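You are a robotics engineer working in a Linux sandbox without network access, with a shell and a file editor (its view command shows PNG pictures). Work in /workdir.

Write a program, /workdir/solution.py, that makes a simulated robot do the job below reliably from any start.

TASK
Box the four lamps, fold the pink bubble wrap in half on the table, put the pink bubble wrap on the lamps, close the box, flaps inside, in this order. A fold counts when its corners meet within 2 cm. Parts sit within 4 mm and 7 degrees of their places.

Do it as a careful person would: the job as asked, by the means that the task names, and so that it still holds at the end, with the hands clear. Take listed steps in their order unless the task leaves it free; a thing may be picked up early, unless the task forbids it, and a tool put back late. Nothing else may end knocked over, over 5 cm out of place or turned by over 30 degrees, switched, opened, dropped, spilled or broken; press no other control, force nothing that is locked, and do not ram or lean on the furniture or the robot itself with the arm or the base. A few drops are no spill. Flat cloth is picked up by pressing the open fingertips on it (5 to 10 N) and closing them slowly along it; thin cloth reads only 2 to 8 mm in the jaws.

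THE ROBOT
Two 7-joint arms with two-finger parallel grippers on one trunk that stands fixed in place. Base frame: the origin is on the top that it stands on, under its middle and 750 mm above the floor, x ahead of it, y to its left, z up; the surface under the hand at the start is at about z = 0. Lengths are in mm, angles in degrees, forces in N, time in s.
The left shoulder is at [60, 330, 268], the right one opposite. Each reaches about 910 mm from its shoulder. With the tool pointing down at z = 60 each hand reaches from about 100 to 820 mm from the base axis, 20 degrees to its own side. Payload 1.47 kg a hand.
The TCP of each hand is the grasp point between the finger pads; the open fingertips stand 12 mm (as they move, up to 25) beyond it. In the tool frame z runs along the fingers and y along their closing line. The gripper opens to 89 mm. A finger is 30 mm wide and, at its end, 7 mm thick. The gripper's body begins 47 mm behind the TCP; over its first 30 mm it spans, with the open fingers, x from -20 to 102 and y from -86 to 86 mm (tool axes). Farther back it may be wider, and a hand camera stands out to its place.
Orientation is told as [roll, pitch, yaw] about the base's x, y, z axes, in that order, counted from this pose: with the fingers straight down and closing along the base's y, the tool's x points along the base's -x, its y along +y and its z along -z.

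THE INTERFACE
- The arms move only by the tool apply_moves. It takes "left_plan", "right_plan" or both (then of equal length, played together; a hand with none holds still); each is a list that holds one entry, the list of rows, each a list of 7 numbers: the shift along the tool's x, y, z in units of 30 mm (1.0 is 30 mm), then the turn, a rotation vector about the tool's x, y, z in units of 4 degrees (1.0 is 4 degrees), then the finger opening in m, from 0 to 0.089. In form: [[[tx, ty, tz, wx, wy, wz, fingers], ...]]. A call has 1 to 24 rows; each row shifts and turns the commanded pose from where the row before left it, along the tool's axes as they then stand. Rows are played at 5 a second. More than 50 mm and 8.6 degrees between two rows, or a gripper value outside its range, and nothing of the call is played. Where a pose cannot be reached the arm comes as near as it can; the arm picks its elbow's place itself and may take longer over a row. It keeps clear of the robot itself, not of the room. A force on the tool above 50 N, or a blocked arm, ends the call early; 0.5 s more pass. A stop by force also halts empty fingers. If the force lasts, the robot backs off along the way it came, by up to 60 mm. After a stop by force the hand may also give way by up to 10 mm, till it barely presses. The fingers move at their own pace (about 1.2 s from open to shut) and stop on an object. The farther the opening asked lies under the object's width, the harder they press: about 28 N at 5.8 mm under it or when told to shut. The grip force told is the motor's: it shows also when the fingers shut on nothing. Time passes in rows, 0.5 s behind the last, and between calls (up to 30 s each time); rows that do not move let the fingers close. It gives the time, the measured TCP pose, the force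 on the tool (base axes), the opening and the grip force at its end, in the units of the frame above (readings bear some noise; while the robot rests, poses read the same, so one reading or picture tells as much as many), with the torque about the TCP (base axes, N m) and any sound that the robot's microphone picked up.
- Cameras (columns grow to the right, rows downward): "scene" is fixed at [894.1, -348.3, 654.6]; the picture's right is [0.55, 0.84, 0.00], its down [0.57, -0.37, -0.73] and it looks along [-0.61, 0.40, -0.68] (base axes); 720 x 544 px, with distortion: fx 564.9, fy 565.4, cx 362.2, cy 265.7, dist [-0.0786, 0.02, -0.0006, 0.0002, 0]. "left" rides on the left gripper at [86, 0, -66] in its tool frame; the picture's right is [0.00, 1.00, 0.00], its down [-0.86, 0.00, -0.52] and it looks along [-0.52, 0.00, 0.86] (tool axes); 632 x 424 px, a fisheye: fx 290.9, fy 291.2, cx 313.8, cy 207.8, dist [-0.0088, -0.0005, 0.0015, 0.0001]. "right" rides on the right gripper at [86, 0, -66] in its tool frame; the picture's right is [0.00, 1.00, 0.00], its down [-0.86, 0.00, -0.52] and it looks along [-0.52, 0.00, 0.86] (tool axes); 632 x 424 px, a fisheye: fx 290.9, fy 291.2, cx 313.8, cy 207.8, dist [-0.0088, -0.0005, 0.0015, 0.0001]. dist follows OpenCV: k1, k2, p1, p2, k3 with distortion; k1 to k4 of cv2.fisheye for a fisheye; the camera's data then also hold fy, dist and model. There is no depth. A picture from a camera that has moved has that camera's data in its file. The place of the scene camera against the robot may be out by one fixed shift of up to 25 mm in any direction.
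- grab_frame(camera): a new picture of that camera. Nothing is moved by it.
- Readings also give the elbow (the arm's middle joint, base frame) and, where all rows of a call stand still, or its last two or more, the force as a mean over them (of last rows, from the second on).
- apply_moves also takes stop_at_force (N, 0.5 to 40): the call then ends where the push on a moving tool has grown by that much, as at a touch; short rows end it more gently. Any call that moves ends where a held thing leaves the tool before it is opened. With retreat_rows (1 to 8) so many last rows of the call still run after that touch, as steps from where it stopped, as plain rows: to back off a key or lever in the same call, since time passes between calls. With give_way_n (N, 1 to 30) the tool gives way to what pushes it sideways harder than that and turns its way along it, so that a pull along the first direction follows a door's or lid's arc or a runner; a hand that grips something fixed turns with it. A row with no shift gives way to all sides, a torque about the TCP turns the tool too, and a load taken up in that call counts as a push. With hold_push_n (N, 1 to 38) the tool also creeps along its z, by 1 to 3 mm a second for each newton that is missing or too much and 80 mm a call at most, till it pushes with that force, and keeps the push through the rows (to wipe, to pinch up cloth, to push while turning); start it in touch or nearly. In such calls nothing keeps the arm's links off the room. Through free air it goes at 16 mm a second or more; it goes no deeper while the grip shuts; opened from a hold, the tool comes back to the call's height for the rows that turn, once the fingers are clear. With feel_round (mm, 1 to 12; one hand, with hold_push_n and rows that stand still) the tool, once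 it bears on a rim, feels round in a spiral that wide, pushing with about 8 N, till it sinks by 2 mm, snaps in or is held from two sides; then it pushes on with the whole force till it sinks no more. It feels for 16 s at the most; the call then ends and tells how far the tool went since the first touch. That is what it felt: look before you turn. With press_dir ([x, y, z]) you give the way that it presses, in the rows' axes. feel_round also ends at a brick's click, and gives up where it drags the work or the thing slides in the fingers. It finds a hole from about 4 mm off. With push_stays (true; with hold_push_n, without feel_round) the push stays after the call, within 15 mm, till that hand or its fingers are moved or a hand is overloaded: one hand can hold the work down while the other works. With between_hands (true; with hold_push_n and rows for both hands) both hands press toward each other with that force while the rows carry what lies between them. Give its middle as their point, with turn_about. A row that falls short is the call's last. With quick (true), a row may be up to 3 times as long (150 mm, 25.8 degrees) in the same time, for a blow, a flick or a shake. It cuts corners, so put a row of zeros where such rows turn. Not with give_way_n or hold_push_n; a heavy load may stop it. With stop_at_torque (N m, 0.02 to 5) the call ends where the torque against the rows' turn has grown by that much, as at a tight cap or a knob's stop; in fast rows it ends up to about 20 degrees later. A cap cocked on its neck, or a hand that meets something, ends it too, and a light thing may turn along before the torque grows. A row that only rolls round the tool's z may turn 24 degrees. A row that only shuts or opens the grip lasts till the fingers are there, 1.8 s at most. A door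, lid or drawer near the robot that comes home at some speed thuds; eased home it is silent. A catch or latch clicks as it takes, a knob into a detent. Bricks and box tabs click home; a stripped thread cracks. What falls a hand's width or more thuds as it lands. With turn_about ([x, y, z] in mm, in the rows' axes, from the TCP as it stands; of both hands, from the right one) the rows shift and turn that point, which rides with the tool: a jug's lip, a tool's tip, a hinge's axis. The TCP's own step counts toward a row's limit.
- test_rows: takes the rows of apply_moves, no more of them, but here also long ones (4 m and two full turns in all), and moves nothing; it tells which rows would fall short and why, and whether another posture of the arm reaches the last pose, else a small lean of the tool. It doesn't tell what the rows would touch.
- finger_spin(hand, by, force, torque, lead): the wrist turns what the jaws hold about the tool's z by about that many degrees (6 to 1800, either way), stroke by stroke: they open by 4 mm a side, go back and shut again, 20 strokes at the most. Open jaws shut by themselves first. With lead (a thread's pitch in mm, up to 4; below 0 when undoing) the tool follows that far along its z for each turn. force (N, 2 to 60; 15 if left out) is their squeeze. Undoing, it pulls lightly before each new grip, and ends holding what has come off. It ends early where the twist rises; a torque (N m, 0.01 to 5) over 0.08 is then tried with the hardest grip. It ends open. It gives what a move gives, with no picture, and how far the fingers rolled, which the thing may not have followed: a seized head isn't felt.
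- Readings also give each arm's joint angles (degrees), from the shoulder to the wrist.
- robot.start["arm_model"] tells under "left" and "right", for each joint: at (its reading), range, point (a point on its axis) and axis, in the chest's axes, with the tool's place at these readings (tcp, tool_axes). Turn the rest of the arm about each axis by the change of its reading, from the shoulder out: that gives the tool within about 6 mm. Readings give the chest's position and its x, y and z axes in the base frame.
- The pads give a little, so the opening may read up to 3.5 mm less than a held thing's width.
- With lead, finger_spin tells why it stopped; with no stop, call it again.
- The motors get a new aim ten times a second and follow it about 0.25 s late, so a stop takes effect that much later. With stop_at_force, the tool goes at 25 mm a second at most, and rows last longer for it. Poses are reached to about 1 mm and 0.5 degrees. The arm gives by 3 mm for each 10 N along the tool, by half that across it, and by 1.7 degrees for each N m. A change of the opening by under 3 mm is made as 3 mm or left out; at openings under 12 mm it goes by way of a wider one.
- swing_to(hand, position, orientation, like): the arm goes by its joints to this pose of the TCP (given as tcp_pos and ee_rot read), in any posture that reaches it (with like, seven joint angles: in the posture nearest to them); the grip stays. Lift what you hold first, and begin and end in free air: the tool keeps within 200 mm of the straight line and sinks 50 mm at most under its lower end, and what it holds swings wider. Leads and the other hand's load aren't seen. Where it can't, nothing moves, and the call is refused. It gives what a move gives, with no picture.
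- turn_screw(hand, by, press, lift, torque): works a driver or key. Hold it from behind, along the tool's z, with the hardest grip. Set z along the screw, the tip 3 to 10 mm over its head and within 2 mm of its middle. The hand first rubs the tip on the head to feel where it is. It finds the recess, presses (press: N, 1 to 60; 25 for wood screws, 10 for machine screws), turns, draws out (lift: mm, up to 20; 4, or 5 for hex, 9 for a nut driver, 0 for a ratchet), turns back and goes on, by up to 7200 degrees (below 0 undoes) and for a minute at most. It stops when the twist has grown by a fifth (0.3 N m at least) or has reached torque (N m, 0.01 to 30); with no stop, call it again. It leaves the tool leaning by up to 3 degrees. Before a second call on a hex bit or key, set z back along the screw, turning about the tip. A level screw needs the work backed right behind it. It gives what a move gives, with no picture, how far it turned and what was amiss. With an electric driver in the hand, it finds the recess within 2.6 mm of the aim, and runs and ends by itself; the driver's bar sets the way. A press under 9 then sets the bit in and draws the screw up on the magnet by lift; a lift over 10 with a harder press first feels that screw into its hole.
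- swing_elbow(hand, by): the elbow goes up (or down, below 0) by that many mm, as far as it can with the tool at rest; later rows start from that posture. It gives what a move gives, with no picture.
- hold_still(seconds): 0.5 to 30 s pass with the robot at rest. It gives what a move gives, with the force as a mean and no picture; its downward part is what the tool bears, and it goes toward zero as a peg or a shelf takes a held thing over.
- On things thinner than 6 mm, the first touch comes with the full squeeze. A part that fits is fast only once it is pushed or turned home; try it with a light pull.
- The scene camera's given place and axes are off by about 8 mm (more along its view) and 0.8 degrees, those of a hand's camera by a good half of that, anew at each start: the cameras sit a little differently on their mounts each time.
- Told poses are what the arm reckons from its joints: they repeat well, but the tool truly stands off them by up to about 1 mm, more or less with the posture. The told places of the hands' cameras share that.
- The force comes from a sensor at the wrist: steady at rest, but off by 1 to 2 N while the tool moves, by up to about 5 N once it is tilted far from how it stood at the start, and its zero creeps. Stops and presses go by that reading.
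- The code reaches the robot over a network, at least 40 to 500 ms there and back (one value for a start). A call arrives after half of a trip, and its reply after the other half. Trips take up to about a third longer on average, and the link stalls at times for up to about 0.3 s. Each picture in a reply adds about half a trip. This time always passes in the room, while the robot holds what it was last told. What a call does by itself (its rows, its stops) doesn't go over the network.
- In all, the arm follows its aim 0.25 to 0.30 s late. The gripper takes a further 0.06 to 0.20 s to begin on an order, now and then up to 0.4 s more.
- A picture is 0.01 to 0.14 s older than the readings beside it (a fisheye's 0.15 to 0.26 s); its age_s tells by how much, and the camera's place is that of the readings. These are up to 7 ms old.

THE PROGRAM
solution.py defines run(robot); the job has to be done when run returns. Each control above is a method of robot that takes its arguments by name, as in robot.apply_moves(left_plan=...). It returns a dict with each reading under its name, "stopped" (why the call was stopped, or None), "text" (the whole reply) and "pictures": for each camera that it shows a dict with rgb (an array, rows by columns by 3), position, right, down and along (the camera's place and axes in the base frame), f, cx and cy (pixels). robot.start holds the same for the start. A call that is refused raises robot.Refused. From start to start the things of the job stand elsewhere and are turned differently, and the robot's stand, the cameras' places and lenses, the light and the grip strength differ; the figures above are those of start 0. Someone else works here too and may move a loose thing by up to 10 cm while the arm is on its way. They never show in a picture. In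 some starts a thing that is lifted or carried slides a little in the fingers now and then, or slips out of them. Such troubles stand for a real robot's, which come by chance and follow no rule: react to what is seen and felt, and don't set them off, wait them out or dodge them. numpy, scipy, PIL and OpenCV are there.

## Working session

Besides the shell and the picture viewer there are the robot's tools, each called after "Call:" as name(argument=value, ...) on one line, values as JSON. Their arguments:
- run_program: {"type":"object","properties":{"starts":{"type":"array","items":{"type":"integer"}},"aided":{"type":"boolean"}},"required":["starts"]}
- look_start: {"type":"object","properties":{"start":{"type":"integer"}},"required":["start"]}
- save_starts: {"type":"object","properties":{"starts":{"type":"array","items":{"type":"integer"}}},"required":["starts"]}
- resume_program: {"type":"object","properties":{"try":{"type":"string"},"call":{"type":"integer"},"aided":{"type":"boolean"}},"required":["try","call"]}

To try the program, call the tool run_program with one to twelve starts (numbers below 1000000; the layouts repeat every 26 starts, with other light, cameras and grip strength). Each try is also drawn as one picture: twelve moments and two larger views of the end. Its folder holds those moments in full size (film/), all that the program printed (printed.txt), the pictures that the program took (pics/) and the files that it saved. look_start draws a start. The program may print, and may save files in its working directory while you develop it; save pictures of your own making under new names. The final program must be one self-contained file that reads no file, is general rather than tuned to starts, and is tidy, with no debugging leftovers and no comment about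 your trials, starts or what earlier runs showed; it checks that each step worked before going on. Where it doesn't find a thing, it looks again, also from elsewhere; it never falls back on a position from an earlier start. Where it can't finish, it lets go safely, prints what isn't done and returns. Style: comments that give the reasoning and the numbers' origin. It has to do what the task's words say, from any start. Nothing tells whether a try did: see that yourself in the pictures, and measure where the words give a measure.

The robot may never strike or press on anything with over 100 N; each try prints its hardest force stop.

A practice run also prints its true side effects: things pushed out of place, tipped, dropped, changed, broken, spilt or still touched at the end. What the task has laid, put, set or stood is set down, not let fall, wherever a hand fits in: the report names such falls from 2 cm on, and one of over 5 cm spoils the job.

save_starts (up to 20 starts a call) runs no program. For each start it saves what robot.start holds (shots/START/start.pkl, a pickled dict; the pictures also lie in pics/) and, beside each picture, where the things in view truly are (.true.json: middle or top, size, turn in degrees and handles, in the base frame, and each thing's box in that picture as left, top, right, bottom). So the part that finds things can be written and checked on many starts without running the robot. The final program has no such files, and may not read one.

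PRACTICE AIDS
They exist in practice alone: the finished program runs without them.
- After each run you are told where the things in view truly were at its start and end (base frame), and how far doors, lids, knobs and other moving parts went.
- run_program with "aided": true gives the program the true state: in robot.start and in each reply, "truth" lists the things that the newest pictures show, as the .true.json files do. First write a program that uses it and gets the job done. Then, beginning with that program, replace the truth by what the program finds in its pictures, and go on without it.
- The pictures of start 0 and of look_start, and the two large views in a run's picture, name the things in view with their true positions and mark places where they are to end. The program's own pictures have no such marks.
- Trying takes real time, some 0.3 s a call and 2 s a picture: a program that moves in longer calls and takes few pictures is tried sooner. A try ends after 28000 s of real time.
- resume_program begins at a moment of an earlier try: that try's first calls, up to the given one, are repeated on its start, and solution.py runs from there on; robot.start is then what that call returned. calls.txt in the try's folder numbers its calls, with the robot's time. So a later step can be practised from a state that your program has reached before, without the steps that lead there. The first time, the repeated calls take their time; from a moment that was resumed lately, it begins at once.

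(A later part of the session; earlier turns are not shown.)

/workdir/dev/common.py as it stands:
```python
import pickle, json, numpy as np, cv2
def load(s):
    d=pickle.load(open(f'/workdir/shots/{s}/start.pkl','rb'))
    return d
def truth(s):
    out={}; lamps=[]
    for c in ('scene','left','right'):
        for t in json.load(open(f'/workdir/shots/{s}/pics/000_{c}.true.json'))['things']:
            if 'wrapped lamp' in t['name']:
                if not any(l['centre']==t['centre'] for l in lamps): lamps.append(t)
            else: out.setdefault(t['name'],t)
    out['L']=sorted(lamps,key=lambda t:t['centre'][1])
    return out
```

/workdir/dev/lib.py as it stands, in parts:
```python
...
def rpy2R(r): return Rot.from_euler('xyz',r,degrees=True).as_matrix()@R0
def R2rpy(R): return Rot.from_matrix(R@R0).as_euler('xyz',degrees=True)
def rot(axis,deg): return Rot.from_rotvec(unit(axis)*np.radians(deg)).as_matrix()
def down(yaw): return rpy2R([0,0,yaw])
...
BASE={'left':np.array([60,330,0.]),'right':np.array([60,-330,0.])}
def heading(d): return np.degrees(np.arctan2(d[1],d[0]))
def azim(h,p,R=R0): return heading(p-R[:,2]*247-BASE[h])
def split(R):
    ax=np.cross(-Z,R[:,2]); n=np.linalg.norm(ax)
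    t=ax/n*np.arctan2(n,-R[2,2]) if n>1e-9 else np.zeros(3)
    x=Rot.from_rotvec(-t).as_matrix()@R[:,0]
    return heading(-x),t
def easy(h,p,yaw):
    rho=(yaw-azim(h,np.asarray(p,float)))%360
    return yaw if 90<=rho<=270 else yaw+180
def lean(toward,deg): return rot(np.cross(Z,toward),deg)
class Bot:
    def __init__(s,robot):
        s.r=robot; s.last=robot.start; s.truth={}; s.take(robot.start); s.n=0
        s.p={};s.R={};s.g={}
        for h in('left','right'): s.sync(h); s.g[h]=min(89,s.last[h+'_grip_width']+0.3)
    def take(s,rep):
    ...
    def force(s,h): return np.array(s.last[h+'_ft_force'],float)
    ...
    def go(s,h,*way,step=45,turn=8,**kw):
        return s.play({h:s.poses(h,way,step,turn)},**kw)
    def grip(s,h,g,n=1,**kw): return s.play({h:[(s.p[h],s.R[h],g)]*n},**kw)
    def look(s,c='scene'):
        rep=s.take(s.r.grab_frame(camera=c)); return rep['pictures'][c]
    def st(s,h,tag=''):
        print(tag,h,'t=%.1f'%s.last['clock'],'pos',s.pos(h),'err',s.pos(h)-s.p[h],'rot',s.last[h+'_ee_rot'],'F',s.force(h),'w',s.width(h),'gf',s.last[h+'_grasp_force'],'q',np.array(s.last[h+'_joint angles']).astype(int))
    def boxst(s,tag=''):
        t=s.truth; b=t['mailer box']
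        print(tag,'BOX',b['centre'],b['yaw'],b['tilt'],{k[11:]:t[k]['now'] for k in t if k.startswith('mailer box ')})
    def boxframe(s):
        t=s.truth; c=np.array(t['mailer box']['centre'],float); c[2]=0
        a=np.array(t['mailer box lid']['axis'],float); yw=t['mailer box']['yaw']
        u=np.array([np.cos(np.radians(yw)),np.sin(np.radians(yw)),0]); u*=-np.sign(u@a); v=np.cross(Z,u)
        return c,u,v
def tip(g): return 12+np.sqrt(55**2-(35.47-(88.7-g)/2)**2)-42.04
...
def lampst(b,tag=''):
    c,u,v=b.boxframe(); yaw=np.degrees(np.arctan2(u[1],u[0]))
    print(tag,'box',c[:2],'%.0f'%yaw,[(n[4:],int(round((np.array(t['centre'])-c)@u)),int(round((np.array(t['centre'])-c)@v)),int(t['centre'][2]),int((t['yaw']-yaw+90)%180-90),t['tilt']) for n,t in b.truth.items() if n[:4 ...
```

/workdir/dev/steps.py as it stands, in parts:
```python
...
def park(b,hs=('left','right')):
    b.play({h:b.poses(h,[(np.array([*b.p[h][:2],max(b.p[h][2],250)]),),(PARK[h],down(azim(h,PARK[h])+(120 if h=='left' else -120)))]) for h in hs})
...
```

```bash
cd /workdir; cat > dev/close1.py <<'EOF'
def drag(b,T,z=71,h='right',a1=-90):
    c,u,v=b.boxframe(); T=np.array([*T,0.]); a0=heading(u)
    def pose(cc,a,z):
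        vv=np.array([-np.sin(np.radians(a)),np.cos(np.radians(a)),0]); return cc-vv*90+Z*z
    def cost(f): 
        r0=(a0+f-azim(h,pose(c,a0,0)))%360; r1=r0+(a1-a0)-(azim(h,pose(T,a1,0))-azim(h,pose(c,a0,0))); return max(abs(r0-180),abs(r1-180))
    f=min((0,180),key=cost)
    b.go(h,(pose(c,a0,160),down(a0+f),24),(pose(c,a0,z),)); b.grip(h,0); b.st(h,'wall')
    n=int(abs(a1-a0)/6)+1
    b.go(h,(pose(T,a0,z),),*[(pose(T,a0+(a1-a0)*i/n,z),down(a0+f+(a1-a0)*i/n)) for i in range(1,n+1)],step=20)
    b.grip(h,24); b.go(h,(b.p[h]+Z*100,)); b.boxst('dragged'); lampst(b)
def sind(a): return np.sin(np.radians(a))
def cosd(a): return np.cos(np.radians(a))
def flap(b,h,sg,end=-6,vv=-60,ln=40):
    c,u,v=b.boxframe(); o=u*sg; H=c+o*100+v*vv+Z*58
    R=lean(o,ln)@down(easy(h,H+o*100,heading(v)))
    def at(th,r=60):
        e=-o*cosd(th)+Z*sind(th); n=o*sind(th)+Z*cosd(th)
        # n points to the flap's outer face
        sup=7*abs(n@R[:,1])+max(0,(n@R[:,2]))*(74-r)/max(0.3,abs(e@R[:,2]))
        return H+e*r+n*(sup+1.5)-R[:,2]*tip(0)
    p=at(183)
    b.go(h,([*b.p[h][:2],max(b.p[h][2],170)],),(p+o*35+Z*120,R,0),(p+o*35,)); b.boxst('before')
    b.go(h,(p,),*[(at(t),) for t in range(170,80,-12)],step=15); b.boxst('mid'); b.st(h)
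    b.go(h,*[(at(t),) for t in [*range(74,10,-12),5,end]],step=15); b.boxst('end'); b.st(h)
    b.go(h,(at(20),),(at(20)+Z*120+o*100,),step=20); b.boxst('free')
def lid(b,h,sg,ths,ln=35,r=140,first=True):
    c,u,v=b.boxframe(); o=u*sg; H=c+o*84+v*91+Z*62
    R=lean(o,ln)@down(easy(h,H+o*100,heading(v)))
    def at(th):
        e=-v*cosd(th)+Z*sind(th); n=v*sind(th)+Z*cosd(th)
        pts=[R@np.array([x,y,0]) for x in(-15,15) for y in(-7,7)]
        pts+=[q-R[:,2]*(16-q@o)/sind(ln) for q in pts]
        return H+e*r+n*(1.5+max(-(q@n) for q in pts))-R[:,2]*tip(0)
    if first:
        p=at(185)
        b.go(h,([*b.p[h][:2],max(b.p[h][2],170)],),(p+o*35+Z*120,R,0),(p+o*35,),(p,)); b.boxst('before')
        t0=185
    else: t0=ths[0]
    for t1 in ths:
        b.go(h,*[(at(t),) for t in np.linspace(t0,t1,int(abs(t1-t0)/8)+2)[1:]],step=25,**({'stop_at_force':12} if t1<100 else {})); b.boxst('lid %d'%t1); print(b.force(h)); t0=t1
    return at
EOF
cat > dev/e10.py <<'EOF'
def run(robot):
    b=Bot(robot); b.look(); b.look('right'); print(b.truth.get('blue bin'))
    drag(b,(400,-130))
    flap(b,'right',1); flap(b,'left',-1); b.look(); park(b,['left'])
    at=lid(b,'right',1,[140,100,80,60,40,25,15]); b.look()
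    b.go('right',(at(60),)); b.boxst('free'); b.look()
EOF
cat > dev/mk.sh <<'EOF'
#!/bin/bash
cd /workdir/dev; cat lib.py "$@" > ../solution.py; python3 -m py_compile ../solution.py
EOF
dev/mk.sh steps.py close1.py e10.py
```

```text
(no output)
```

Call:
resume_program(try="runs/012_start12", call=46, aided=true)

```text
start 12: the program crashed; ended at 104 s after 2 calls; force stops 0; side effects: none; picture: runs/013_start12/film.png
truly, at the start (base frame, mm): mailer box middle [466.0, -271.0, 30.0], turned 76.0 degrees; long wrapped lamp middle [325.0, 148.0, 21.0], turned -92.0 degrees; short wrapped lamp middle [341.0, 75.0, 21.0], turned -95.0 degrees; long wrapped lamp middle [318.0, 11.0, 21.0], turned -89.0 degrees; long wrapped lamp middle [225.0, -91.0, 21.0], turned -67.0 degrees; pink bubble wrap middle [540.0, 15.0, 2.0], its own corners [[458.0, 170.0, 2.0], [457.0, -140.0, 3.0], [622.0, -140.0, 2.0], [623.0, 170.0, 2.0]], 100% lying open; table top [350.0, -50.0, 0.0], turned -90.0 degrees; lamps top [466.0, -271.0, 45.0], turned 76.0 degrees; mailer box right flap middle [497.0, -142.0, 76.0], turned to 152.1 degrees (shut 0.0, open 180.0); mailer box lid middle [292.0, -226.0, 60.0], turned to 180.9 degrees (shut 0.0, open 180.0); white weighing tray middle [295.0, 258.0, 13.0], turned -90.0 degrees; mailer box left flap middle [430.0, -403.0, 58.0], turned to 180.1 degrees (shut 0.0, open 180.0); mailer box tuck flap middle [201.0, -204.0, 74.0], turned to 68.0 degrees (shut 90.0, open 0.0); marker pen middle [460.0, 370.0, 9.0], turned -70.0 degrees; green pass sticker middle [350.0, 358.0, 1.0], turned -70.0 degrees; green pass sticker middle [300.0, 355.0, 1.0], turned -80.0 degrees
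truly, at the end (base frame, mm): mailer box middle [348.0, -282.0, 30.0], turned -90.0 degrees; long wrapped lamp middle [348.0, -354.0, 24.0], turned -88.0 degrees; short wrapped lamp middle [347.0, -264.0, 24.0], turned -92.0 degrees; long wrapped lamp middle [348.0, -311.0, 24.0], turned -91.0 degrees; long wrapped lamp middle [347.0, -210.0, 24.0], turned -86.0 degrees; pink bubble wrap middle [540.0, 15.0, 2.0], its own corners [[458.0, 170.0, 2.0], [457.0, -140.0, 3.0], [622.0, -140.0, 2.0], [623.0, 170.0, 2.0]], 100% lying open; table top [350.0, -50.0, 0.0], turned -90.0 degrees; lamps top [348.0, -282.0, 45.0], turned -90.0 degrees; mailer box right flap middle [350.0, -415.0, 76.0], turned to 152.4 degrees (shut 0.0, open 180.0); parcel scale tare button middle [238.0, 491.0, 19.0], slid to -0.0 (shut 0.0, open 2.0); blue bin middle [399.0, -632.0, 65.0], turned -96.0 degrees; parcel scale middle [345.0, 565.0, 9.0], turned -90.0 degrees; green pass sticker middle [350.0, 358.0, 1.0], turned -70.0 degrees; green pass sticker middle [300.0, 355.0, 1.0], turned -80.0 degrees; sticker sheet middle [300.0, 355.0, 0.0], turned -86.0 degrees; large bubble wrap sheet middle [411.0, -634.0, 24.0], its own corners [[285.0, -523.0, 43.0], [255.0, -714.0, 37.0], [549.0, -744.0, 39.0], [559.0, -552.0, 39.0]], 89% lying open
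truly, parts that move: mailer box right flap turns from 0 (shut) to 180 (open) degrees: 152.1 at the start, 152.1 to 152.4 on the way, 152.4 at the end; mailer box lid turns from 0 (shut) to 180 (open) degrees: 180.9 at the start, 180.9 to 185.8 on the way, 185.8 at the end; mailer box left flap turns from 0 (shut) to 180 (open) degrees: 180.1 at the start, 180.1 to 180.5 on the way, 180.5 at the end; mailer box tuck flap turns from 90 (shut) to 0 (open) degrees: 68 at the start, 68 to 70.6 on the way, 69.8 at the end; parcel scale tare button slides from 0 (shut) to 2 (open) mm: -0 at the start, -0 to -0 on the way, -0 at the end
{'name': 'blue bin', 'centre': [399.0, -632.0, 65.0], 'size': [261.0, 395.0, 130.0], 'yaw': -96.0, 'tilt': 0, 'foot_top_z': [0.0, 130.0]}
Traceback (most recent call last):
  File "solution.py", line 202, in run
    drag(b,(400,-130))
    ~~~~^^^^^^^^^^^^^^
  File "solution.py", line 159, in drag
    c,u,v=b.boxframe(); T=np.array([*T,0.]); a0=heading(u)
          ~~~~~~~~~~^^
  File "solution.py", line 94, in boxframe
    a=np.array(t['mailer box lid']['axis'],float); yw=t['mailer box']['yaw']
               ~^^^^^^^^^^^^^^^^^^
KeyError: 'mailer box lid'
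```

```bash
cd /workdir; python3 - <<'EOF'
s=open('dev/lib.py').read()
old=s[s.index("        a=np.array(t['mailer box lid']['axis']"):s.index("        return c,u,v")]
new="""        yw=t['mailer box']['yaw']; u=np.array([np.cos(np.radians(yw)),np.sin(np.radians(yw)),0]); v=np.cross(Z,u)
"""
s=s.replace(old,new); open('dev/lib.py','w').write(s)
EOF
python3 -c "
import sys; sys.path.insert(0,'dev')
from common import *
print([ (int(truth(s)['mailer box']['yaw'])) for s in range(26)])"; dev/mk.sh steps.py close1.py e10.py; python3 dev/mont.py 013 0 99 all 3 500
```

```text
[-13, -8, -43, -74, -22, -73, -87, -14, -71, -95, -18, -55, 76, -78, -15, -17, 26, -4, -18, -36, -100, -4, -95, -11, -94, -7]
/workdir/runs/013_start12 2
```

Call:
resume_program(try="runs/012_start12", call=46, aided=true)

```text
start 12: the program ran to its end; ended at 164 s after 28 calls; force stops 0; side effects: none; picture: runs/014_start12/film.png
truly, at the start (base frame, mm): mailer box middle [466.0, -271.0, 30.0], turned 76.0 degrees; long wrapped lamp middle [325.0, 148.0, 21.0], turned -92.0 degrees; short wrapped lamp middle [341.0, 75.0, 21.0], turned -95.0 degrees; long wrapped lamp middle [318.0, 11.0, 21.0], turned -89.0 degrees; long wrapped lamp middle [225.0, -91.0, 21.0], turned -67.0 degrees; pink bubble wrap middle [540.0, 15.0, 2.0], its own corners [[458.0, 170.0, 2.0], [457.0, -140.0, 3.0], [622.0, -140.0, 2.0], [623.0, 170.0, 2.0]], 100% lying open; table top [350.0, -50.0, 0.0], turned -90.0 degrees; lamps top [466.0, -271.0, 45.0], turned 76.0 degrees; mailer box right flap middle [497.0, -142.0, 76.0], turned to 152.1 degrees (shut 0.0, open 180.0); mailer box lid middle [292.0, -226.0, 60.0], turned to 180.9 degrees (shut 0.0, open 180.0); white weighing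 tray middle [295.0, 258.0, 13.0], turned -90.0 degrees; mailer box left flap middle [430.0, -403.0, 58.0], turned to 180.1 degrees (shut 0.0, open 180.0); mailer box tuck flap middle [201.0, -204.0, 74.0], turned to 68.0 degrees (shut 90.0, open 0.0); marker pen middle [460.0, 370.0, 9.0], turned -70.0 degrees; green pass sticker middle [350.0, 358.0, 1.0], turned -70.0 degrees; green pass sticker middle [300.0, 355.0, 1.0], turned -80.0 degrees
truly, at the end (base frame, mm): mailer box middle [403.0, -123.0, 30.0], turned -84.0 degrees; long wrapped lamp middle [410.0, -195.0, 24.0], turned -82.0 degrees; short wrapped lamp middle [401.0, -106.0, 24.0], turned -86.0 degrees; long wrapped lamp middle [406.0, -153.0, 24.0], turned -85.0 degrees; long wrapped lamp middle [395.0, -52.0, 24.0], turned -80.0 degrees; pink bubble wrap middle [568.0, 24.0, 2.0], its own corners [[455.0, 159.0, 2.0], [519.0, -144.0, 3.0], [680.0, -111.0, 2.0], [617.0, 193.0, 2.0]], 100% lying open; table top [350.0, -50.0, 0.0], turned -90.0 degrees; mailer box right flap middle [413.0, -194.0, 82.0], turned to 39.1 degrees (shut 0.0, open 180.0); mailer box lid middle [576.0, -105.0, 93.0], turned to 159.5 degrees (shut 0.0, open 180.0); mailer box left flap middle [398.0, -52.0, 82.0], turned to 39.4 degrees (shut 0.0, open 180.0); mailer box tuck flap middle [658.0, -96.0, 139.0], turned to 69.3 degrees (shut 90.0, open 0.0); parcel scale tare button middle [238.0, 491.0, 19.0], slid to -0.0 (shut 0.0, open 2.0); parcel scale middle [345.0, 565.0, 9.0], turned -90.0 degrees; green pass sticker middle [350.0, 358.0, 1.0], turned -70.0 degrees; green pass sticker middle [300.0, 355.0, 1.0], turned -80.0 degrees; sticker sheet middle [300.0, 355.0, 0.0], turned -86.0 degrees
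truly, parts that move: mailer box right flap turns from 0 (shut) to 180 (open) degrees: 152.1 at the start, -0 to 152.5 on the way, 39.1 at the end; mailer box lid turns from 0 (shut) to 180 (open) degrees: 180.9 at the start, 146.6 to 186.8 on the way, 159.5 at the end; mailer box left flap turns from 0 (shut) to 180 (open) degrees: 180.1 at the start, -0 to 180.6 on the way, 39.4 at the end; mailer box tuck flap turns from 90 (shut) to 0 (open) degrees: 68 at the start, 68 to 69.6 on the way, 69.3 at the end; parcel scale tare button slides from 0 (shut) to 2 (open) mm: -0 at the start, -0 to -0 on the way, -0 at the end
t flap': 152.5, 'left flap': 180.5, 'lid': 186.1}
mid BOX [401.0, -130.0, 30.0] -90.0 0 {'right flap': 86.6, 'left flap': 180.6, 'lid': 186.2}
 right t=121.9 pos [ 342.  -247.4  136.3] err [ 1.   0.5 -0.6] rot [-39.6, -0.1, -180.0] F [-0.3  0.   0.1] w 0.0 gf 22.5 q [ 49 -43 -62 163   2  44  -5]
end BOX [401.0, -130.0, 30.0] -90.0 0 {'right flap': -0.0, 'left flap': 180.6, 'lid': 186.2}
 right t=124.2 pos [ 343.2 -185.8   79.5] err [ 2.2 -0.6  2.7] rot [-39.9, 0.1, -179.9] F [-3.5 -1.  15.9] w 0.0 gf 22.4 q [ 75 -36 -77 166  12  22 -10]
free BOX [401.0, -130.0, 30.0] -90.0 0 {'right flap': 37.3, 'left flap': 180.6, 'lid': 186.3}
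before BOX [401.0, -130.0, 30.0] -90.0 0 {'right flap': 37.3, 'left flap': 180.6, 'lid': 186.3}
mid BOX [401.0, -131.0, 30.0] -89.0 0 {'right flap': 38.1, 'left flap': 89.2, 'lid': 186.6, 'tuck flap': 69.6}
 left t=134.0 pos [340.8 -12.1 136.4] err [-0.2 -0.  -0.5] rot [39.9, 0.0, 179.9] F [ 0.4  0.  -0.2] w 0.0 gf 22.8 q [ 45  -6   0 147  75  28 -21]
end BOX [402.0, -132.0, 30.0] -89.0 0 {'right flap': 38.2, 'left flap': -0.0, 'lid': 186.7, 'tuck flap': 69.5}
 left t=136.3 pos [340.5 -75.2  80.2] err [-0.5 -0.4  3.4] rot [40.2, 0.0, 179.8] F [-2.2  2.2  8. ] w 0.0 gf 22.5 q [ 48  10   4 137  93  22 -34]
free BOX [402.0, -132.0, 30.0] -89.0 0 {'right flap': 38.3, 'left flap': 38.2, 'lid': 186.8, 'tuck flap': 69.5}
before BOX [400.0, -129.0, 30.0] -87.0 0 {'right flap': 38.4, 'left flap': 38.4, 'lid': 186.2, 'tuck flap': 69.4}
lid 140 BOX [402.0, -126.0, 30.0] -85.0 0 {'right flap': 38.8, 'left flap': 39.1, 'lid': 146.6, 'tuck flap': 69.2}
[ 0.3 -0.2  0. ]
lid 100 BOX [403.0, -123.0, 30.0] -84.0 0 {'right flap': 39.1, 'left flap': 39.4, 'lid': 159.5, 'tuck flap': 69.3}
[-0.1  0.4 -0.2]
lid 80 BOX [403.0, -123.0, 30.0] -84.0 0 {'right flap': 39.1, 'left flap': 39.4, 'lid': 159.5, 'tuck flap': 69.3}
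[-0.2  0.5 -0.1]
lid 60 BOX [403.0, -123.0, 30.0] -84.0 0 {'right flap': 39.1, 'left flap': 39.4, 'lid': 159.5, 'tuck flap': 69.3}
[0.1 0.1 0.1]
lid 40 BOX [403.0, -123.0, 30.0] -84.0 0 {'right flap': 39.1, 'left flap': 39.4, 'lid': 159.5, 'tuck flap': 69.3}
[-0.3  0.2 -0.2]
lid 25 BOX [403.0, -123.0, 30.0] -84.0 0 {'right flap': 39.1, 'left flap': 39.4, 'lid': 159.5, 'tuck flap': 69.3}
[-0.3  0.3 -0.1]
lid 15 BOX [403.0, -123.0, 30.0] -84.0 0 {'right flap': 39.1, 'left flap': 39.4, 'lid': 159.5, 'tuck flap': 69.3}
[0.3 0.  0. ]
free BOX [403.0, -123.0, 30.0] -84.0 0 {'right flap': 39.1, 'left flap': 39.4, 'lid': 159.5, 'tuck flap': 69.3}
```

View /workdir/runs/014_start12/film.png

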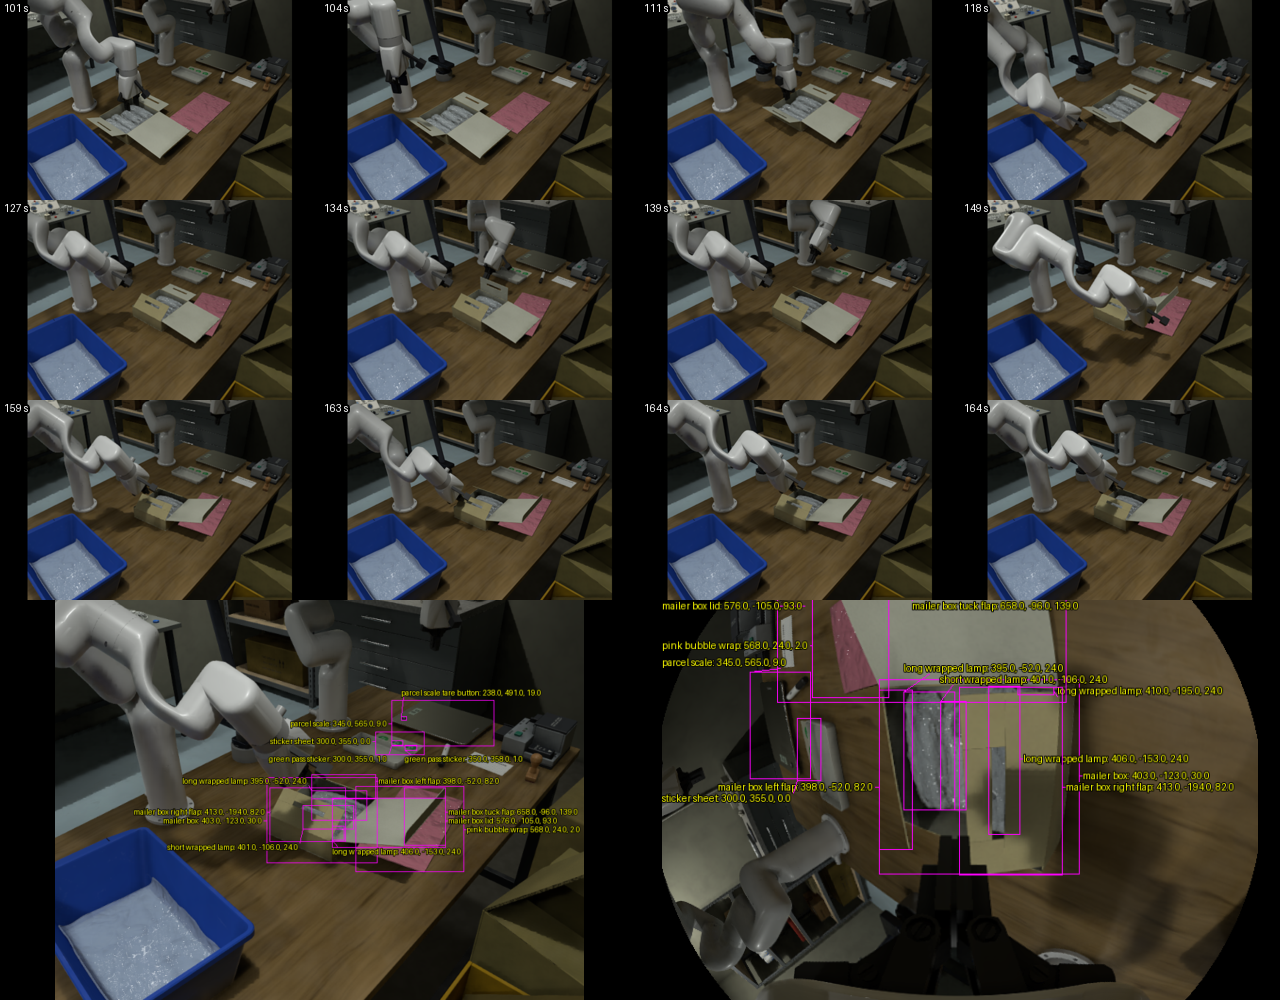

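```bash
cd /workdir; cat runs/014_start12/calls.txt | tail -30 | tr '\n' ';'; cat >> dev/close1.py <<'EOF'
def lidpts(b):
    c,u,v=b.boxframe(); H=c+v*91+Z*62
    e=lambda th:-v*cosd(th)+Z*sind(th)
    return c,u,v,H,e
def raise_lid(b,h,over=128,top=105):
    c,u,v,H,e=lidpts(b); t=b.truth; th0=t['mailer box lid']['now']
    R0=down(easy(h,H+v*176,heading(u)))
    def at(th,phi,d=14):
        w=e(th-phi); R=rot(np.cross(Z,w),np.degrees(np.arccos(w[2])))@R0 if w[2]<0.9999 else R0
        return H+e(th)*176+w*(d+tip(0)),R
    p,R=at(th0,th0-90)
    b.go(h,([*b.p[h][:2],max(b.p[h][2],200)],),(p+Z*70+v*4,R,40),(p+v*4,),(p,None,0,6)); b.st(h,'tuck'); b.boxst()
    b.go(h,*[at(th0,a) for a in np.linspace(th0-90,over,8)[1:]]); b.boxst('over'); b.st(h)
    b.go(h,*[at(t,a) for t,a in zip(np.linspace(th0,top,14),np.linspace(over,100,14))]); b.boxst('up'); b.st(h)
    b.grip(h,30); b.boxst('open'); b.go(h,(b.p[h]-b.R[h][:,2]*50,)); b.boxst('free')
def push_lid(b,h,ths,r=160):
    c,u,v,H,e=lidpts(b); t0=b.truth['mailer box lid']['now']+8
    R=down(easy(h,H,heading(u)))
    def at(th):
        n=-e(th-90)
        sup=7*abs(n@v)+max(0,n@-Z)*(176-r)/max(0.3,sind(th))
        return H+e(th)*r+n*(sup+1.5)+Z*tip(0)
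    b.go(h,(b.p[h]+Z*70,R,0),([*at(t0)[:2],300],),(at(t0),)); b.boxst('behind')
    for t1 in ths:
        b.go(h,*[(at(t),) for t in np.linspace(t0,t1,int(abs(t1-t0)/8)+2)[1:]],step=25); b.boxst('lid %d'%t1); print(b.force(h)); t0=t1
    return at
EOF
cat > dev/e10.py <<'EOF'
def run(robot):
    b=Bot(robot); b.look(); b.look('right'); b.boxst()
    raise_lid(b,'right'); b.look()
    at=push_lid(b,'right',[100,85,75,60,40,25,15]); b.look()
    b.go('right',(at(60),)); b.boxst('free'); b.look()
EOF
dev/mk.sh steps.py close1.py e10.py
```

```text
45 100.9 s grab_frame;46 103.4 s apply_moves;47 103.5 s grab_frame;48 103.7 s grab_frame;49 106.9 s apply_moves;50 108.3 s apply_moves;51 111.0 s apply_moves;52 112.2 s apply_moves;53 113.4 s apply_moves;54 118.3 s apply_moves;55 121.9 s apply_moves;56 124.2 s apply_moves;57 127.0 s apply_moves;58 130.4 s apply_moves;59 134.0 s apply_moves;60 136.3 s apply_moves;61 138.9 s apply_moves;62 139.0 s grab_frame;63 142.1 s apply_moves;64 145.9 s apply_moves;65 148.6 s apply_moves;66 150.4 s apply_moves;67 153.3 s apply_moves;68 155.9 s apply_moves;69 158.6 s apply_moves;70 160.8 s apply_moves;71 162.5 s apply_moves;72 162.6 s grab_frame;73 164.0 s apply_moves;74 164.1 s grab_frame;
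```

Call:
resume_program(try="runs/014_start12", call=63, aided=true)

```text
start 12: the program crashed; ended at 163 s after 10 calls; force stops 0; side effects: none; picture: runs/015_start12/film.png
truly, at the start (base frame, mm): mailer box middle [466.0, -271.0, 30.0], turned 76.0 degrees; long wrapped lamp middle [325.0, 148.0, 21.0], turned -92.0 degrees; short wrapped lamp middle [341.0, 75.0, 21.0], turned -95.0 degrees; long wrapped lamp middle [318.0, 11.0, 21.0], turned -89.0 degrees; long wrapped lamp middle [225.0, -91.0, 21.0], turned -67.0 degrees; pink bubble wrap middle [540.0, 15.0, 2.0], its own corners [[458.0, 170.0, 2.0], [457.0, -140.0, 3.0], [622.0, -140.0, 2.0], [623.0, 170.0, 2.0]], 100% lying open; table top [350.0, -50.0, 0.0], turned -90.0 degrees; lamps top [466.0, -271.0, 45.0], turned 76.0 degrees; mailer box right flap middle [497.0, -142.0, 76.0], turned to 152.1 degrees (shut 0.0, open 180.0); mailer box lid middle [292.0, -226.0, 60.0], turned to 180.9 degrees (shut 0.0, open 180.0); white weighing tray middle [295.0, 258.0, 13.0], turned -90.0 degrees; mailer box left flap middle [430.0, -403.0, 58.0], turned to 180.1 degrees (shut 0.0, open 180.0); mailer box tuck flap middle [201.0, -204.0, 74.0], turned to 68.0 degrees (shut 90.0, open 0.0); marker pen middle [460.0, 370.0, 9.0], turned -70.0 degrees; green pass sticker middle [350.0, 358.0, 1.0], turned -70.0 degrees; green pass sticker middle [300.0, 355.0, 1.0], turned -80.0 degrees
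truly, at the end (base frame, mm): mailer box middle [391.0, -137.0, 30.0], turned -89.0 degrees; long wrapped lamp middle [392.0, -209.0, 24.0], turned -87.0 degrees; short wrapped lamp middle [390.0, -119.0, 24.0], turned -91.0 degrees; long wrapped lamp middle [391.0, -166.0, 24.0], turned -90.0 degrees; long wrapped lamp middle [388.0, -64.0, 24.0], turned -85.0 degrees; pink bubble wrap middle [568.0, 24.0, 2.0], its own corners [[455.0, 159.0, 2.0], [519.0, -144.0, 3.0], [680.0, -111.0, 2.0], [617.0, 193.0, 2.0]], 100% lying open; table top [350.0, -50.0, 0.0], turned -90.0 degrees; lamps top [391.0, -137.0, 45.0], turned -89.0 degrees; mailer box tuck flap middle [622.0, -133.0, 176.0], turned to 76.0 degrees (shut 90.0, open 0.0); mailer box lid middle [556.0, -134.0, 112.0], turned to 145.6 degrees (shut 0.0, open 180.0); mailer box left flap middle [393.0, -65.0, 82.0], turned to 39.7 degrees (shut 0.0, open 180.0); mailer box right flap middle [395.0, -208.0, 82.0], turned to 39.5 degrees (shut 0.0, open 180.0); parcel scale tare button middle [238.0, 491.0, 19.0], slid to -0.0 (shut 0.0, open 2.0); parcel scale middle [345.0, 565.0, 9.0], turned -90.0 degrees; green pass sticker middle [350.0, 358.0, 1.0], turned -70.0 degrees; green pass sticker middle [300.0, 355.0, 1.0], turned -80.0 degrees
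truly, parts that move: mailer box right flap turns from 0 (shut) to 180 (open) degrees: 152.1 at the start, -0 to 152.5 on the way, 39.5 at the end; mailer box lid turns from 0 (shut) to 180 (open) degrees: 180.9 at the start, 109.4 to 188.8 on the way, 145.6 at the end; mailer box left flap turns from 0 (shut) to 180 (open) degrees: 180.1 at the start, -0 to 180.6 on the way, 39.7 at the end; mailer box tuck flap turns from 90 (shut) to 0 (open) degrees: 68 at the start, 68 to 95 on the way, 76 at the end; parcel scale tare button slides from 0 (shut) to 2 (open) mm: -0 at the start, -0 to -0 on the way, -0 at the end
 BOX [402.0, -132.0, 30.0] -89.0 0 {'right flap': 38.3, 'left flap': 38.2, 'lid': 186.8}
tuck right t=151.1 pos [ 667.9 -126.2   81.5] err [0.2 1.2 2.1] rot [0.0, 0.1, -89.3] F [1.2 1.  1.6] w 2.0 gf 23.9 q [ 165  -54 -130   78  -42   66  -50]
 BOX [400.0, -133.0, 30.0] -89.0 0 {'right flap': 38.4, 'left flap': 38.5, 'lid': 187.5, 'tuck flap': 95.0}
over BOX [388.0, -137.0, 30.0] -89.0 0 {'right flap': 39.3, 'left flap': 39.4, 'lid': 188.8, 'tuck flap': 95.0}
 right t=153.1 pos [ 647.9 -127.    76.1] err [-0.   0.7  2.2] rot [30.9, 0.1, -88.8] F [2.  0.4 2.7] w 9.2 gf 28.0 q [ 156  -39 -132  111  -83   31  -10]
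up BOX [391.0, -137.0, 30.0] -89.0 0 {'right flap': 39.4, 'left flap': 39.6, 'lid': 109.4, 'tuck flap': 95.0}
 right t=156.5 pos [ 499.8 -129.8  238. ] err [-0.6  0.5  2.7] rot [85.0, 0.1, -88.8] F [-0.2  1.4  3.2] w 3.2 gf 24.6 q [ 155   21 -116  153 -132   45   78]
open BOX [391.0, -137.0, 30.0] -89.0 0 {'right flap': 39.5, 'left flap': 39.7, 'lid': 145.6, 'tuck flap': 76.1}
free BOX [391.0, -137.0, 30.0] -89.0 0 {'right flap': 39.5, 'left flap': 39.7, 'lid': 145.6, 'tuck flap': 76.0}
SHORT right t=162.8 pos [ 513.  -132.1  308. ] err [-128.7    0.5  183.6] rot [0.3, -0.1, -88.8] F [-0.4  0.1  0. ] w 0.0 gf 22.6 q [  32   42  -25   44 -163  -94  104]
Traceback (most recent call last):
  File "solution.py", line 228, in run
    at=push_lid(b,'right',[100,85,75,60,40,25,15]); b.look()
  File "solution.py", line 221, in push_lid
    b.go(h,(b.p[h]+Z*70,R,0),([*at(t0)[:2],300],),(at(t0),)); b.boxst('behind')
    ~~~~^^^^^^^^^^^^^^^^^^^^^^^^^^^^^^^^^^^^^^^^^^^^^^^^^^^^
  File "solution.py", line 83, in go
    return s.play({h:s.poses(h,way,step,turn)},**kw)
           ~~~~~~^^^^^^^^^^^^^^^^^^^^^^^^^^^^^^^^^^^
  File "solution.py", line 74, in play
    if e>8 and not rep['stopped'] and 'hold_push_n' not in kw: s.st(h,'SHORT'); raise RuntimeError('short')
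                                                                                ^^^^^^^^^^^^^^^^^^^^^^^^^^^
RuntimeError: short
```

```bash
cd /workdir; python3 -c "
import sys; sys.path.insert(0,'dev')
from common import *
d=load(0); print(d.keys()); import pprint; pprint.pprint(d['arm_model'],width=200); print(d['chest position'], d['chest axes'])
for s in range(26): d=load(s); print(s,d['left_tcp_pos'],d['right_tcp_pos'],d['left_joint angles'],d['right_joint angles'],d['chest position'], d['arm_model']['left']['joints'][0]['point'] if 'joints' in d['arm_model']['left'] else '')
" | cut -c1-260; tail -12 runs/015_start12/calls.txt
```

```text
dict_keys(['stopped', 'text', 'clock', 'left_tcp_pos', 'left_ee_rot', 'left_ft_force', 'left_moment', 'left_grip_width', 'left_grasp_force', 'left_joint angles', 'left_elbow', 'right_tcp_pos', 'right_ee_rot', 'right_ft_force', 'right_moment', 'right_grip_width
{'left': {'at': [79.99, -50.97, -43.08, 125.3, -32.22, 95.69, -134.1],
          'axis': [[0.0, 0.0, -1.0], [0.9848, 0.1738, 0.0], [0.135, -0.765, -0.6297], [0.6446, 0.5504, -0.5306], [-0.6922, 0.7149, -0.0992], [0.7185, 0.6956, -0.0001], [0.0001, 0.0001, 1.0]],
          'point': [[60.0, 330.0, 0.0], [60.0, 330.0, 0.0], [20.5, 554.2, 184.5], [60.0, 536.6, 214.3], [322.2, 325.2, 313.5], [322.2, 325.2, 313.5], [375.0, 270.6, 216.5]],
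          'range': [[-175.0, 175.0], [-116.0, 118.0], [-175.0, 175.0], [-3.0, 181.0], [-175.0, 175.0], [-95.0, 178.0], [-175.0, 175.0]],
          'slides': [False, False, False, False, False, False, False],
          'tcp': [375.0, 270.6, 66.7],
          'tool_axes': [[-1.0, 0.0004, 0.0001], [0.0004, 1.0, -0.0001], [-0.0001, -0.0001, -1.0]]},
 'right': {'at': [44.55, -15.01, -6.7, 119.79, -1.81, 75.13, -141.44],
           'axis': [[0.0, 0.0, 1.0], [-0.7016, 0.7126, 0.0], [-0.1846, -0.1818, 0.9659], [-0.6164, 0.7868, 0.0302], [0.756, 0.6022, -0.2566], [-0.6231, 0.7822, -0.0002], [0.0002, -0.0001, -1.0]],
           'point': [[60.0, -330.0, 0.0], [60.0, -330.0, 0.0], [5.9, -383.3, 283.0], [46.1, -352.3, 296.5], [322.1, -135.6, 283.5], [322.1, -135.6, 283.5], [381.5, -88.2, 186.5]],
           'range': [[-175.0, 175.0], [-116.0, 118.0], [-175.0, 175.0], [-3.0, 181.0], [-175.0, 175.0], [-95.0, 178.0], [-175.0, 175.0]],
           'slides': [False, False, False, False, False, False, False],
           'tcp': [381.6, -88.2, 36.7],
           'tool_axes': [[-1.0, 0.0003, -0.0002], [0.0003, 1.0, -0.0001], [0.0002, -0.0001, -1.0]]}}
[-0.2, 0.2, 267.9] [[1.0, 0.0, 0.0], [0.0, 1.0, 0.0], [0.0, 0.0, 1.0]]
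0 [375.1, 270.4, 334.7] [381.6, -88.2, 304.6] [80.0, -51.0, -43.1, 125.3, -32.2, 95.7, -134.1] [44.6, -15.0, -6.7, 119.8, -1.8, 75.1, -141.4] [-0.2, 0.2, 267.9] 
1 [363.1, 146.0, 341.5] [417.8, -200.1, 300.6] [53.5, -25.4, -17.4, 121.5, -7.4, 82.9, -141.4] [81.1, -32.0, -48.2, 123.1, -23.7, 80.3, -138.2] [-0.1, -0.1, 268.0] 
2 [439.3, 243.6, 251.2] [379.8, -95.7, 307.4] [38.2, -17.8, -22.8, 129.8, -7.5, 66.9, -160.8] [48.2, -16.4, -10.5, 120.4, -3.0, 75.7, -141.0] [-0.2, -0.1, 268.0] 
3 [411.7, 210.4, 297.3] [438.0, -150.1, 299.0] [37.9, -21.8, -16.1, 126.2, -6.2, 74.9, -155.6] [87.0, -21.2, -52.7, 117.2, -17.3, 76.5, -139.5] [-0.0, 0.0, 268.1] 
4 [478.7, 428.0, 251.6] [462.7, 11.7, 257.4] [-47.4, -10.0, 32.2, 122.1, 5.8, 66.5, 162.0] [28.2, 10.5, 13.3, 99.5, -2.5, 70.3, -137.8] [-0.1, -0.1, 267.9] 
5 [435.8, 156.2, 277.4] [421.4, -193.0, 258.0] [39.6, -12.7, -13.5, 121.8, -3.1, 70.4, -152.5] [80.9, -29.1, -50.9, 128.3, -23.4, 72.6, -138.6] [-0.0, 0.1, 267.9] 
6 [347.0, 306.5, 334.2] [461.7, -32.2, 340.9] [62.0, -50.9, -35.0, 130.4, -26.6, 94.2, -143.9] [24.1, 4.4, 13.1, 93.3, -1.0, 82.4, -142.7] [-0.1, 0.1, 268.0] 
7 [342.9, 309.5, 335.9] [461.8, -29.3, 256.0] [55.5, -48.6, -32.0, 130.9, -23.3, 92.9, -148.0] [20.6, 5.4, 16.9, 106.1, -1.8, 68.7, -141.9] [-0.1, 0.0, 267.9] 
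8 [392.1, 246.5, 337.5] [453.7, -89.8, 270.5] [82.4, -45.3, -45.1, 122.3, -30.5, 92.7, -134.3] [25.7, -3.1, 5.5, 113.4, 0.4, 69.6, -148.9] [-0.1, 0.2, 267.9] 
9 [366.9, 136.9, 331.0] [446.5, -121.9, 256.0] [63.9, -25.5, -25.1, 122.0, -10.6, 81.6, -137.4] [41.1, -7.0, -12.2, 119.8, -1.5, 67.0, -150.4] [-0.0, -0.1, 268.0] 
10 [336.1, 200.9, 346.1] [378.7, -100.5, 289.8] [51.8, -36.1, -18.5, 127.6, -10.8, 87.2, -142.9] [48.0, -16.9, -10.8, 123.8, -3.3, 72.9, -141.3] [-0.1, -0.3, 268.0] 
11 [371.5, 124.6, 318.7] [357.0, -161.9, 327.2] [54.0, -21.8, -17.1, 122.5, -6.4, 78.4, -140.6] [59.9, -29.7, -23.2, 125.8, -11.4, 82.1, -138.8] [0.0, 0.0, 267.9] 
12 [442.7, 133.9, 268.9] [403.3, -227.3, 332.8] [55.2, -10.0, -26.2, 119.8, -4.7, 69.2, -149.1] [77.0, -36.2, -43.6, 121.2, -24.4, 87.3, -139.0] [-0.1, 0.0, 268.2] 
13 [415.7, 203.0, 294.6] [386.4, -65.6, 288.2] [83.8, -34.8, -50.1, 124.3, -26.3, 80.6, -136.1] [37.5, -11.3, 1.4, 119.0, 0.3, 72.3, -141.2] [-0.0, -0.0, 267.8] 
14 [398.6, 233.5, 327.0] [374.6, -115.4, 311.3] [36.2, -25.9, -16.0, 124.4, -7.0, 80.7, -157.2] [49.5, -19.6, -12.8, 122.4, -4.4, 76.8, -141.5] [0.0, -0.3, 268.1] 
15 [350.6, 173.7, 335.0] [367.4, -135.4, 354.3] [53.0, -30.8, -18.4, 126.1, -9.3, 83.6, -141.9] [59.1, -23.8, -20.9, 117.7, -8.3, 84.8, -139.4] [0.2, 0.1, 268.1] 
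16 [439.7, 144.1, 252.7] [425.6, -181.5, 301.0] [39.8, -10.1, -12.8, 123.4, -2.4, 66.5, -151.9] [81.7, -27.1, -48.7, 120.9, -20.5, 78.6, -139.5] [0.2, -0.1, 267.8] 
17 [382.5, 260.2, 344.0] [378.6, -101.9, 354.2] [34.0, -30.2, -16.2, 124.6, -8.1, 84.7, -159.3] [51.8, -17.2, -13.5, 113.3, -4.0, 83.5, -140.6] [0.2, -0.2, 268.0] 
18 [408.1, 219.1, 313.5] [377.9, -103.3, 301.1] [37.2, -23.3, -16.0, 124.7, -6.4, 77.8, -156.2] [48.5, -17.5, -11.2, 122.4, -3.5, 74.8, -141.3] [0.0, -0.2, 268.0] 
19 [453.0, 281.5, 249.9] [439.2, -144.1, 287.9] [86.8, -43.5, -63.0, 126.2, -38.5, 79.7, -140.2] [66.1, -13.6, -36.1, 118.5, -8.4, 72.8, -146.8] [0.1, 0.0, 268.0] 
20 [359.7, 483.5, 330.0] [388.2, 47.2, 322.1] [-38.5, -28.1, 8.7, 126.3, 4.1, 81.5, 148.6] [45.2, 4.1, 3.9, 96.6, -0.3, 79.3, -130.9] [0.0, 0.1, 268.2] 
21 [394.7, 242.5, 308.7] [382.9, -83.9, 301.2] [81.2, -44.6, -46.7, 126.6, -30.9, 87.7, -134.6] [44.7, -14.3, -6.5, 119.7, -1.7, 74.5, -141.1] [0.1, 0.0, 267.9] 
22 [430.3, 316.0, 276.8] [452.2, -96.8, 263.4] [53.4, -29.5, -42.3, 128.7, -20.1, 75.0, -159.5] [30.5, -3.7, 0.2, 115.3, 0.1, 68.5, -149.3] [-0.0, 0.2, 268.0] 
23 [424.2, 184.9, 298.1] [367.5, -135.1, 336.0] [39.0, -17.5, -15.1, 122.5, -4.6, 74.5, -154.1] [60.9, -24.5, -22.6, 120.9, -9.3, 82.0, -138.6] [-0.2, -0.0, 267.9] 
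24 [393.4, 243.1, 334.1] [447.7, -116.9, 268.2] [35.3, -27.3, -16.0, 124.2, -7.3, 82.3, -158.0] [37.0, -6.6, -7.8, 117.5, -1.0, 69.1, -150.4] [-0.2, 0.1, 268.0] 
25 [400.5, 232.4, 265.1] [433.3, -161.8, 277.7] [36.4, -25.0, -17.5, 133.8, -7.8, 70.5, -156.8] [82.9, -22.2, -50.8, 121.9, -17.8, 73.4, -140.5] [-0.1, 0.2, 267.9] 
62 139.0 s grab_frame
63 142.1 s apply_moves
64 142.2 s grab_frame
65 142.3 s grab_frame
66 149.4 s apply_moves
67 151.1 s apply_moves
68 153.1 s apply_moves
69 156.5 s apply_moves
70 158.0 s apply_moves
71 159.2 s apply_moves
72 159.2 s grab_frame
73 162.8 s apply_moves
```

```bash
cd /workdir; cat >> dev/lib.py <<'EOF'
from scipy.optimize import least_squares
CHEST=np.array([0,0,268.])
def fk(m,q):
    R=np.eye(3); t=np.zeros(3)
    for a,pt,ax,qi in zip(m['at'],m['point'],m['axis'],q):
        Q=rot(ax,qi-a); t=t+R@(np.array(pt)-Q@np.array(pt)); R=R@Q
    return R@np.array(m['tcp'])+t+CHEST, R@np.array(m['tool_axes']).T
def ik(m,h,p,R):
    sg=1 if h=='right' else -1; az=azim(h,p,R); rho=(split(R)[0]-az)%360
    lo,hi=np.array(m['range']).T; free=[0,1,3,4,5,6]
    def full(x): return np.insert(x,2,0)
    def res(x):
        q,Q=fk(m,full(x)); return np.r_[q-p,200*Rot.from_matrix(Q@R.T).as_rotvec()]
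    x0=np.clip([sg*az,0,115,0,65,sg*(180-rho)],lo[free]+1,hi[free]-1)
    r=least_squares(res,x0,bounds=(lo[free],hi[free]),max_nfev=60)
    return full(r.x),np.linalg.norm(r.fun)
def swing(b,h,p,R):
    p=np.array(p,float); q,e=ik(b.model[h],h,p,R)
    b.take(b.r.swing_to(hand=h,position=[float(x) for x in p],orientation=[float(x) for x in R2rpy(R)],like=[float(x) for x in q]))
    b.p[h],b.R[h]=p,R; print('swing',q.astype(int),'%.1f'%e); b.st(h)
EOF
python3 - <<'EOF'
s=open('/workdir/dev/lib.py').read()
s=s.replace("        s.p={};s.R={};s.g={}\n","        s.p={};s.R={};s.g={}; s.model=robot.start.get('arm_model') or MODEL\n")
import sys; sys.path.insert(0,'/workdir/dev')
from common import *
s+="MODEL=%r\n"%load(0)['arm_model']
open('/workdir/dev/lib.py','w').write(s)
EOF
cd dev; python3 -c "
from lib import *
from common import *
d=load(5)
for h in BASE: 
    p,R=fk(MODEL[h],d[h+'_joint angles']); print(p,d[h+'_tcp_pos'],R2rpy(R))
t=time.time()
for h,p,R in (('right',[641,-130,130],down(-90)),('right',[500,-130,238],rpy2R([85,0,-90])),('left',[341,-12,136],rpy2R([40,0,180])),('right',[343,-185,80],rpy2R([-40,0,180])),('right',[300,-130,100],rpy2R([40,0,-90])),('right',[400,-130,100],rpy2R([40,0,-90]))):
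    print(ik(MODEL[h],h,np.array(p,float),R))
print(time.time()-t)
"
cd ..; cat > dev/e10.py <<'EOF'
def run(robot):
    b=Bot(robot); b.look(); b.look('right'); b.boxst()
    swing(b,'right',[500,-130,330],down(-90))
    at=push_lid(b,'right',[100,85,75,60,40,25,15]); b.look()
    b.go('right',(at(70),)); b.boxst('free'); b.look()
EOF
sed -i "s/b.go(h,(b.p\[h\]+Z\*70,R,0),(\[\*at(t0)\[:2\],300\],),(at(t0),)); b.boxst('behind')/b.go(h,([*at(t0)[:2],250],R,0),(at(t0),)); b.boxst('behind'); b.st(h)/" dev/close1.py; dev/mk.sh steps.py close1.py e10.py
```

```text
[436.  156.2 277.6] [435.8, 156.2, 277.4] [-0.1 -0.2  0.1]
[ 421.4 -192.8  258. ] [421.4, -193.0, 258.0] [-0.1  0.  -0.2]
(array([ 19. ,  33.2,   0. ,  87.4,  -0. ,  59.4, -71. ]), np.float64(2.5055886256759384e-13))
(array([  40. ,   -9.6,    0. ,  155. , -132.1,   59.6,   64.9]), np.float64(1.3316314412476523e-13))
(array([ 44.2,  -6. ,   0. , 147.9,  75.4,  28.4, -21.7]), np.float64(6.781816263780266e-13))
(array([  7.1, -10.6,   0. , 161.3,  64.5,  45. , -46.7]), np.float64(2.53467713173815e-13))
(array([ 50.5, -26. ,   0. , 171.9, -79.6,  30.3,  30.9]), np.float64(5.05905502456386e-13))
(array([ 32.7,  -8.8,   0. , 156.6, -98.1,  20.5,  34.9]), np.float64(3.5881549742480385e-13))
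0.10911798477172852
```

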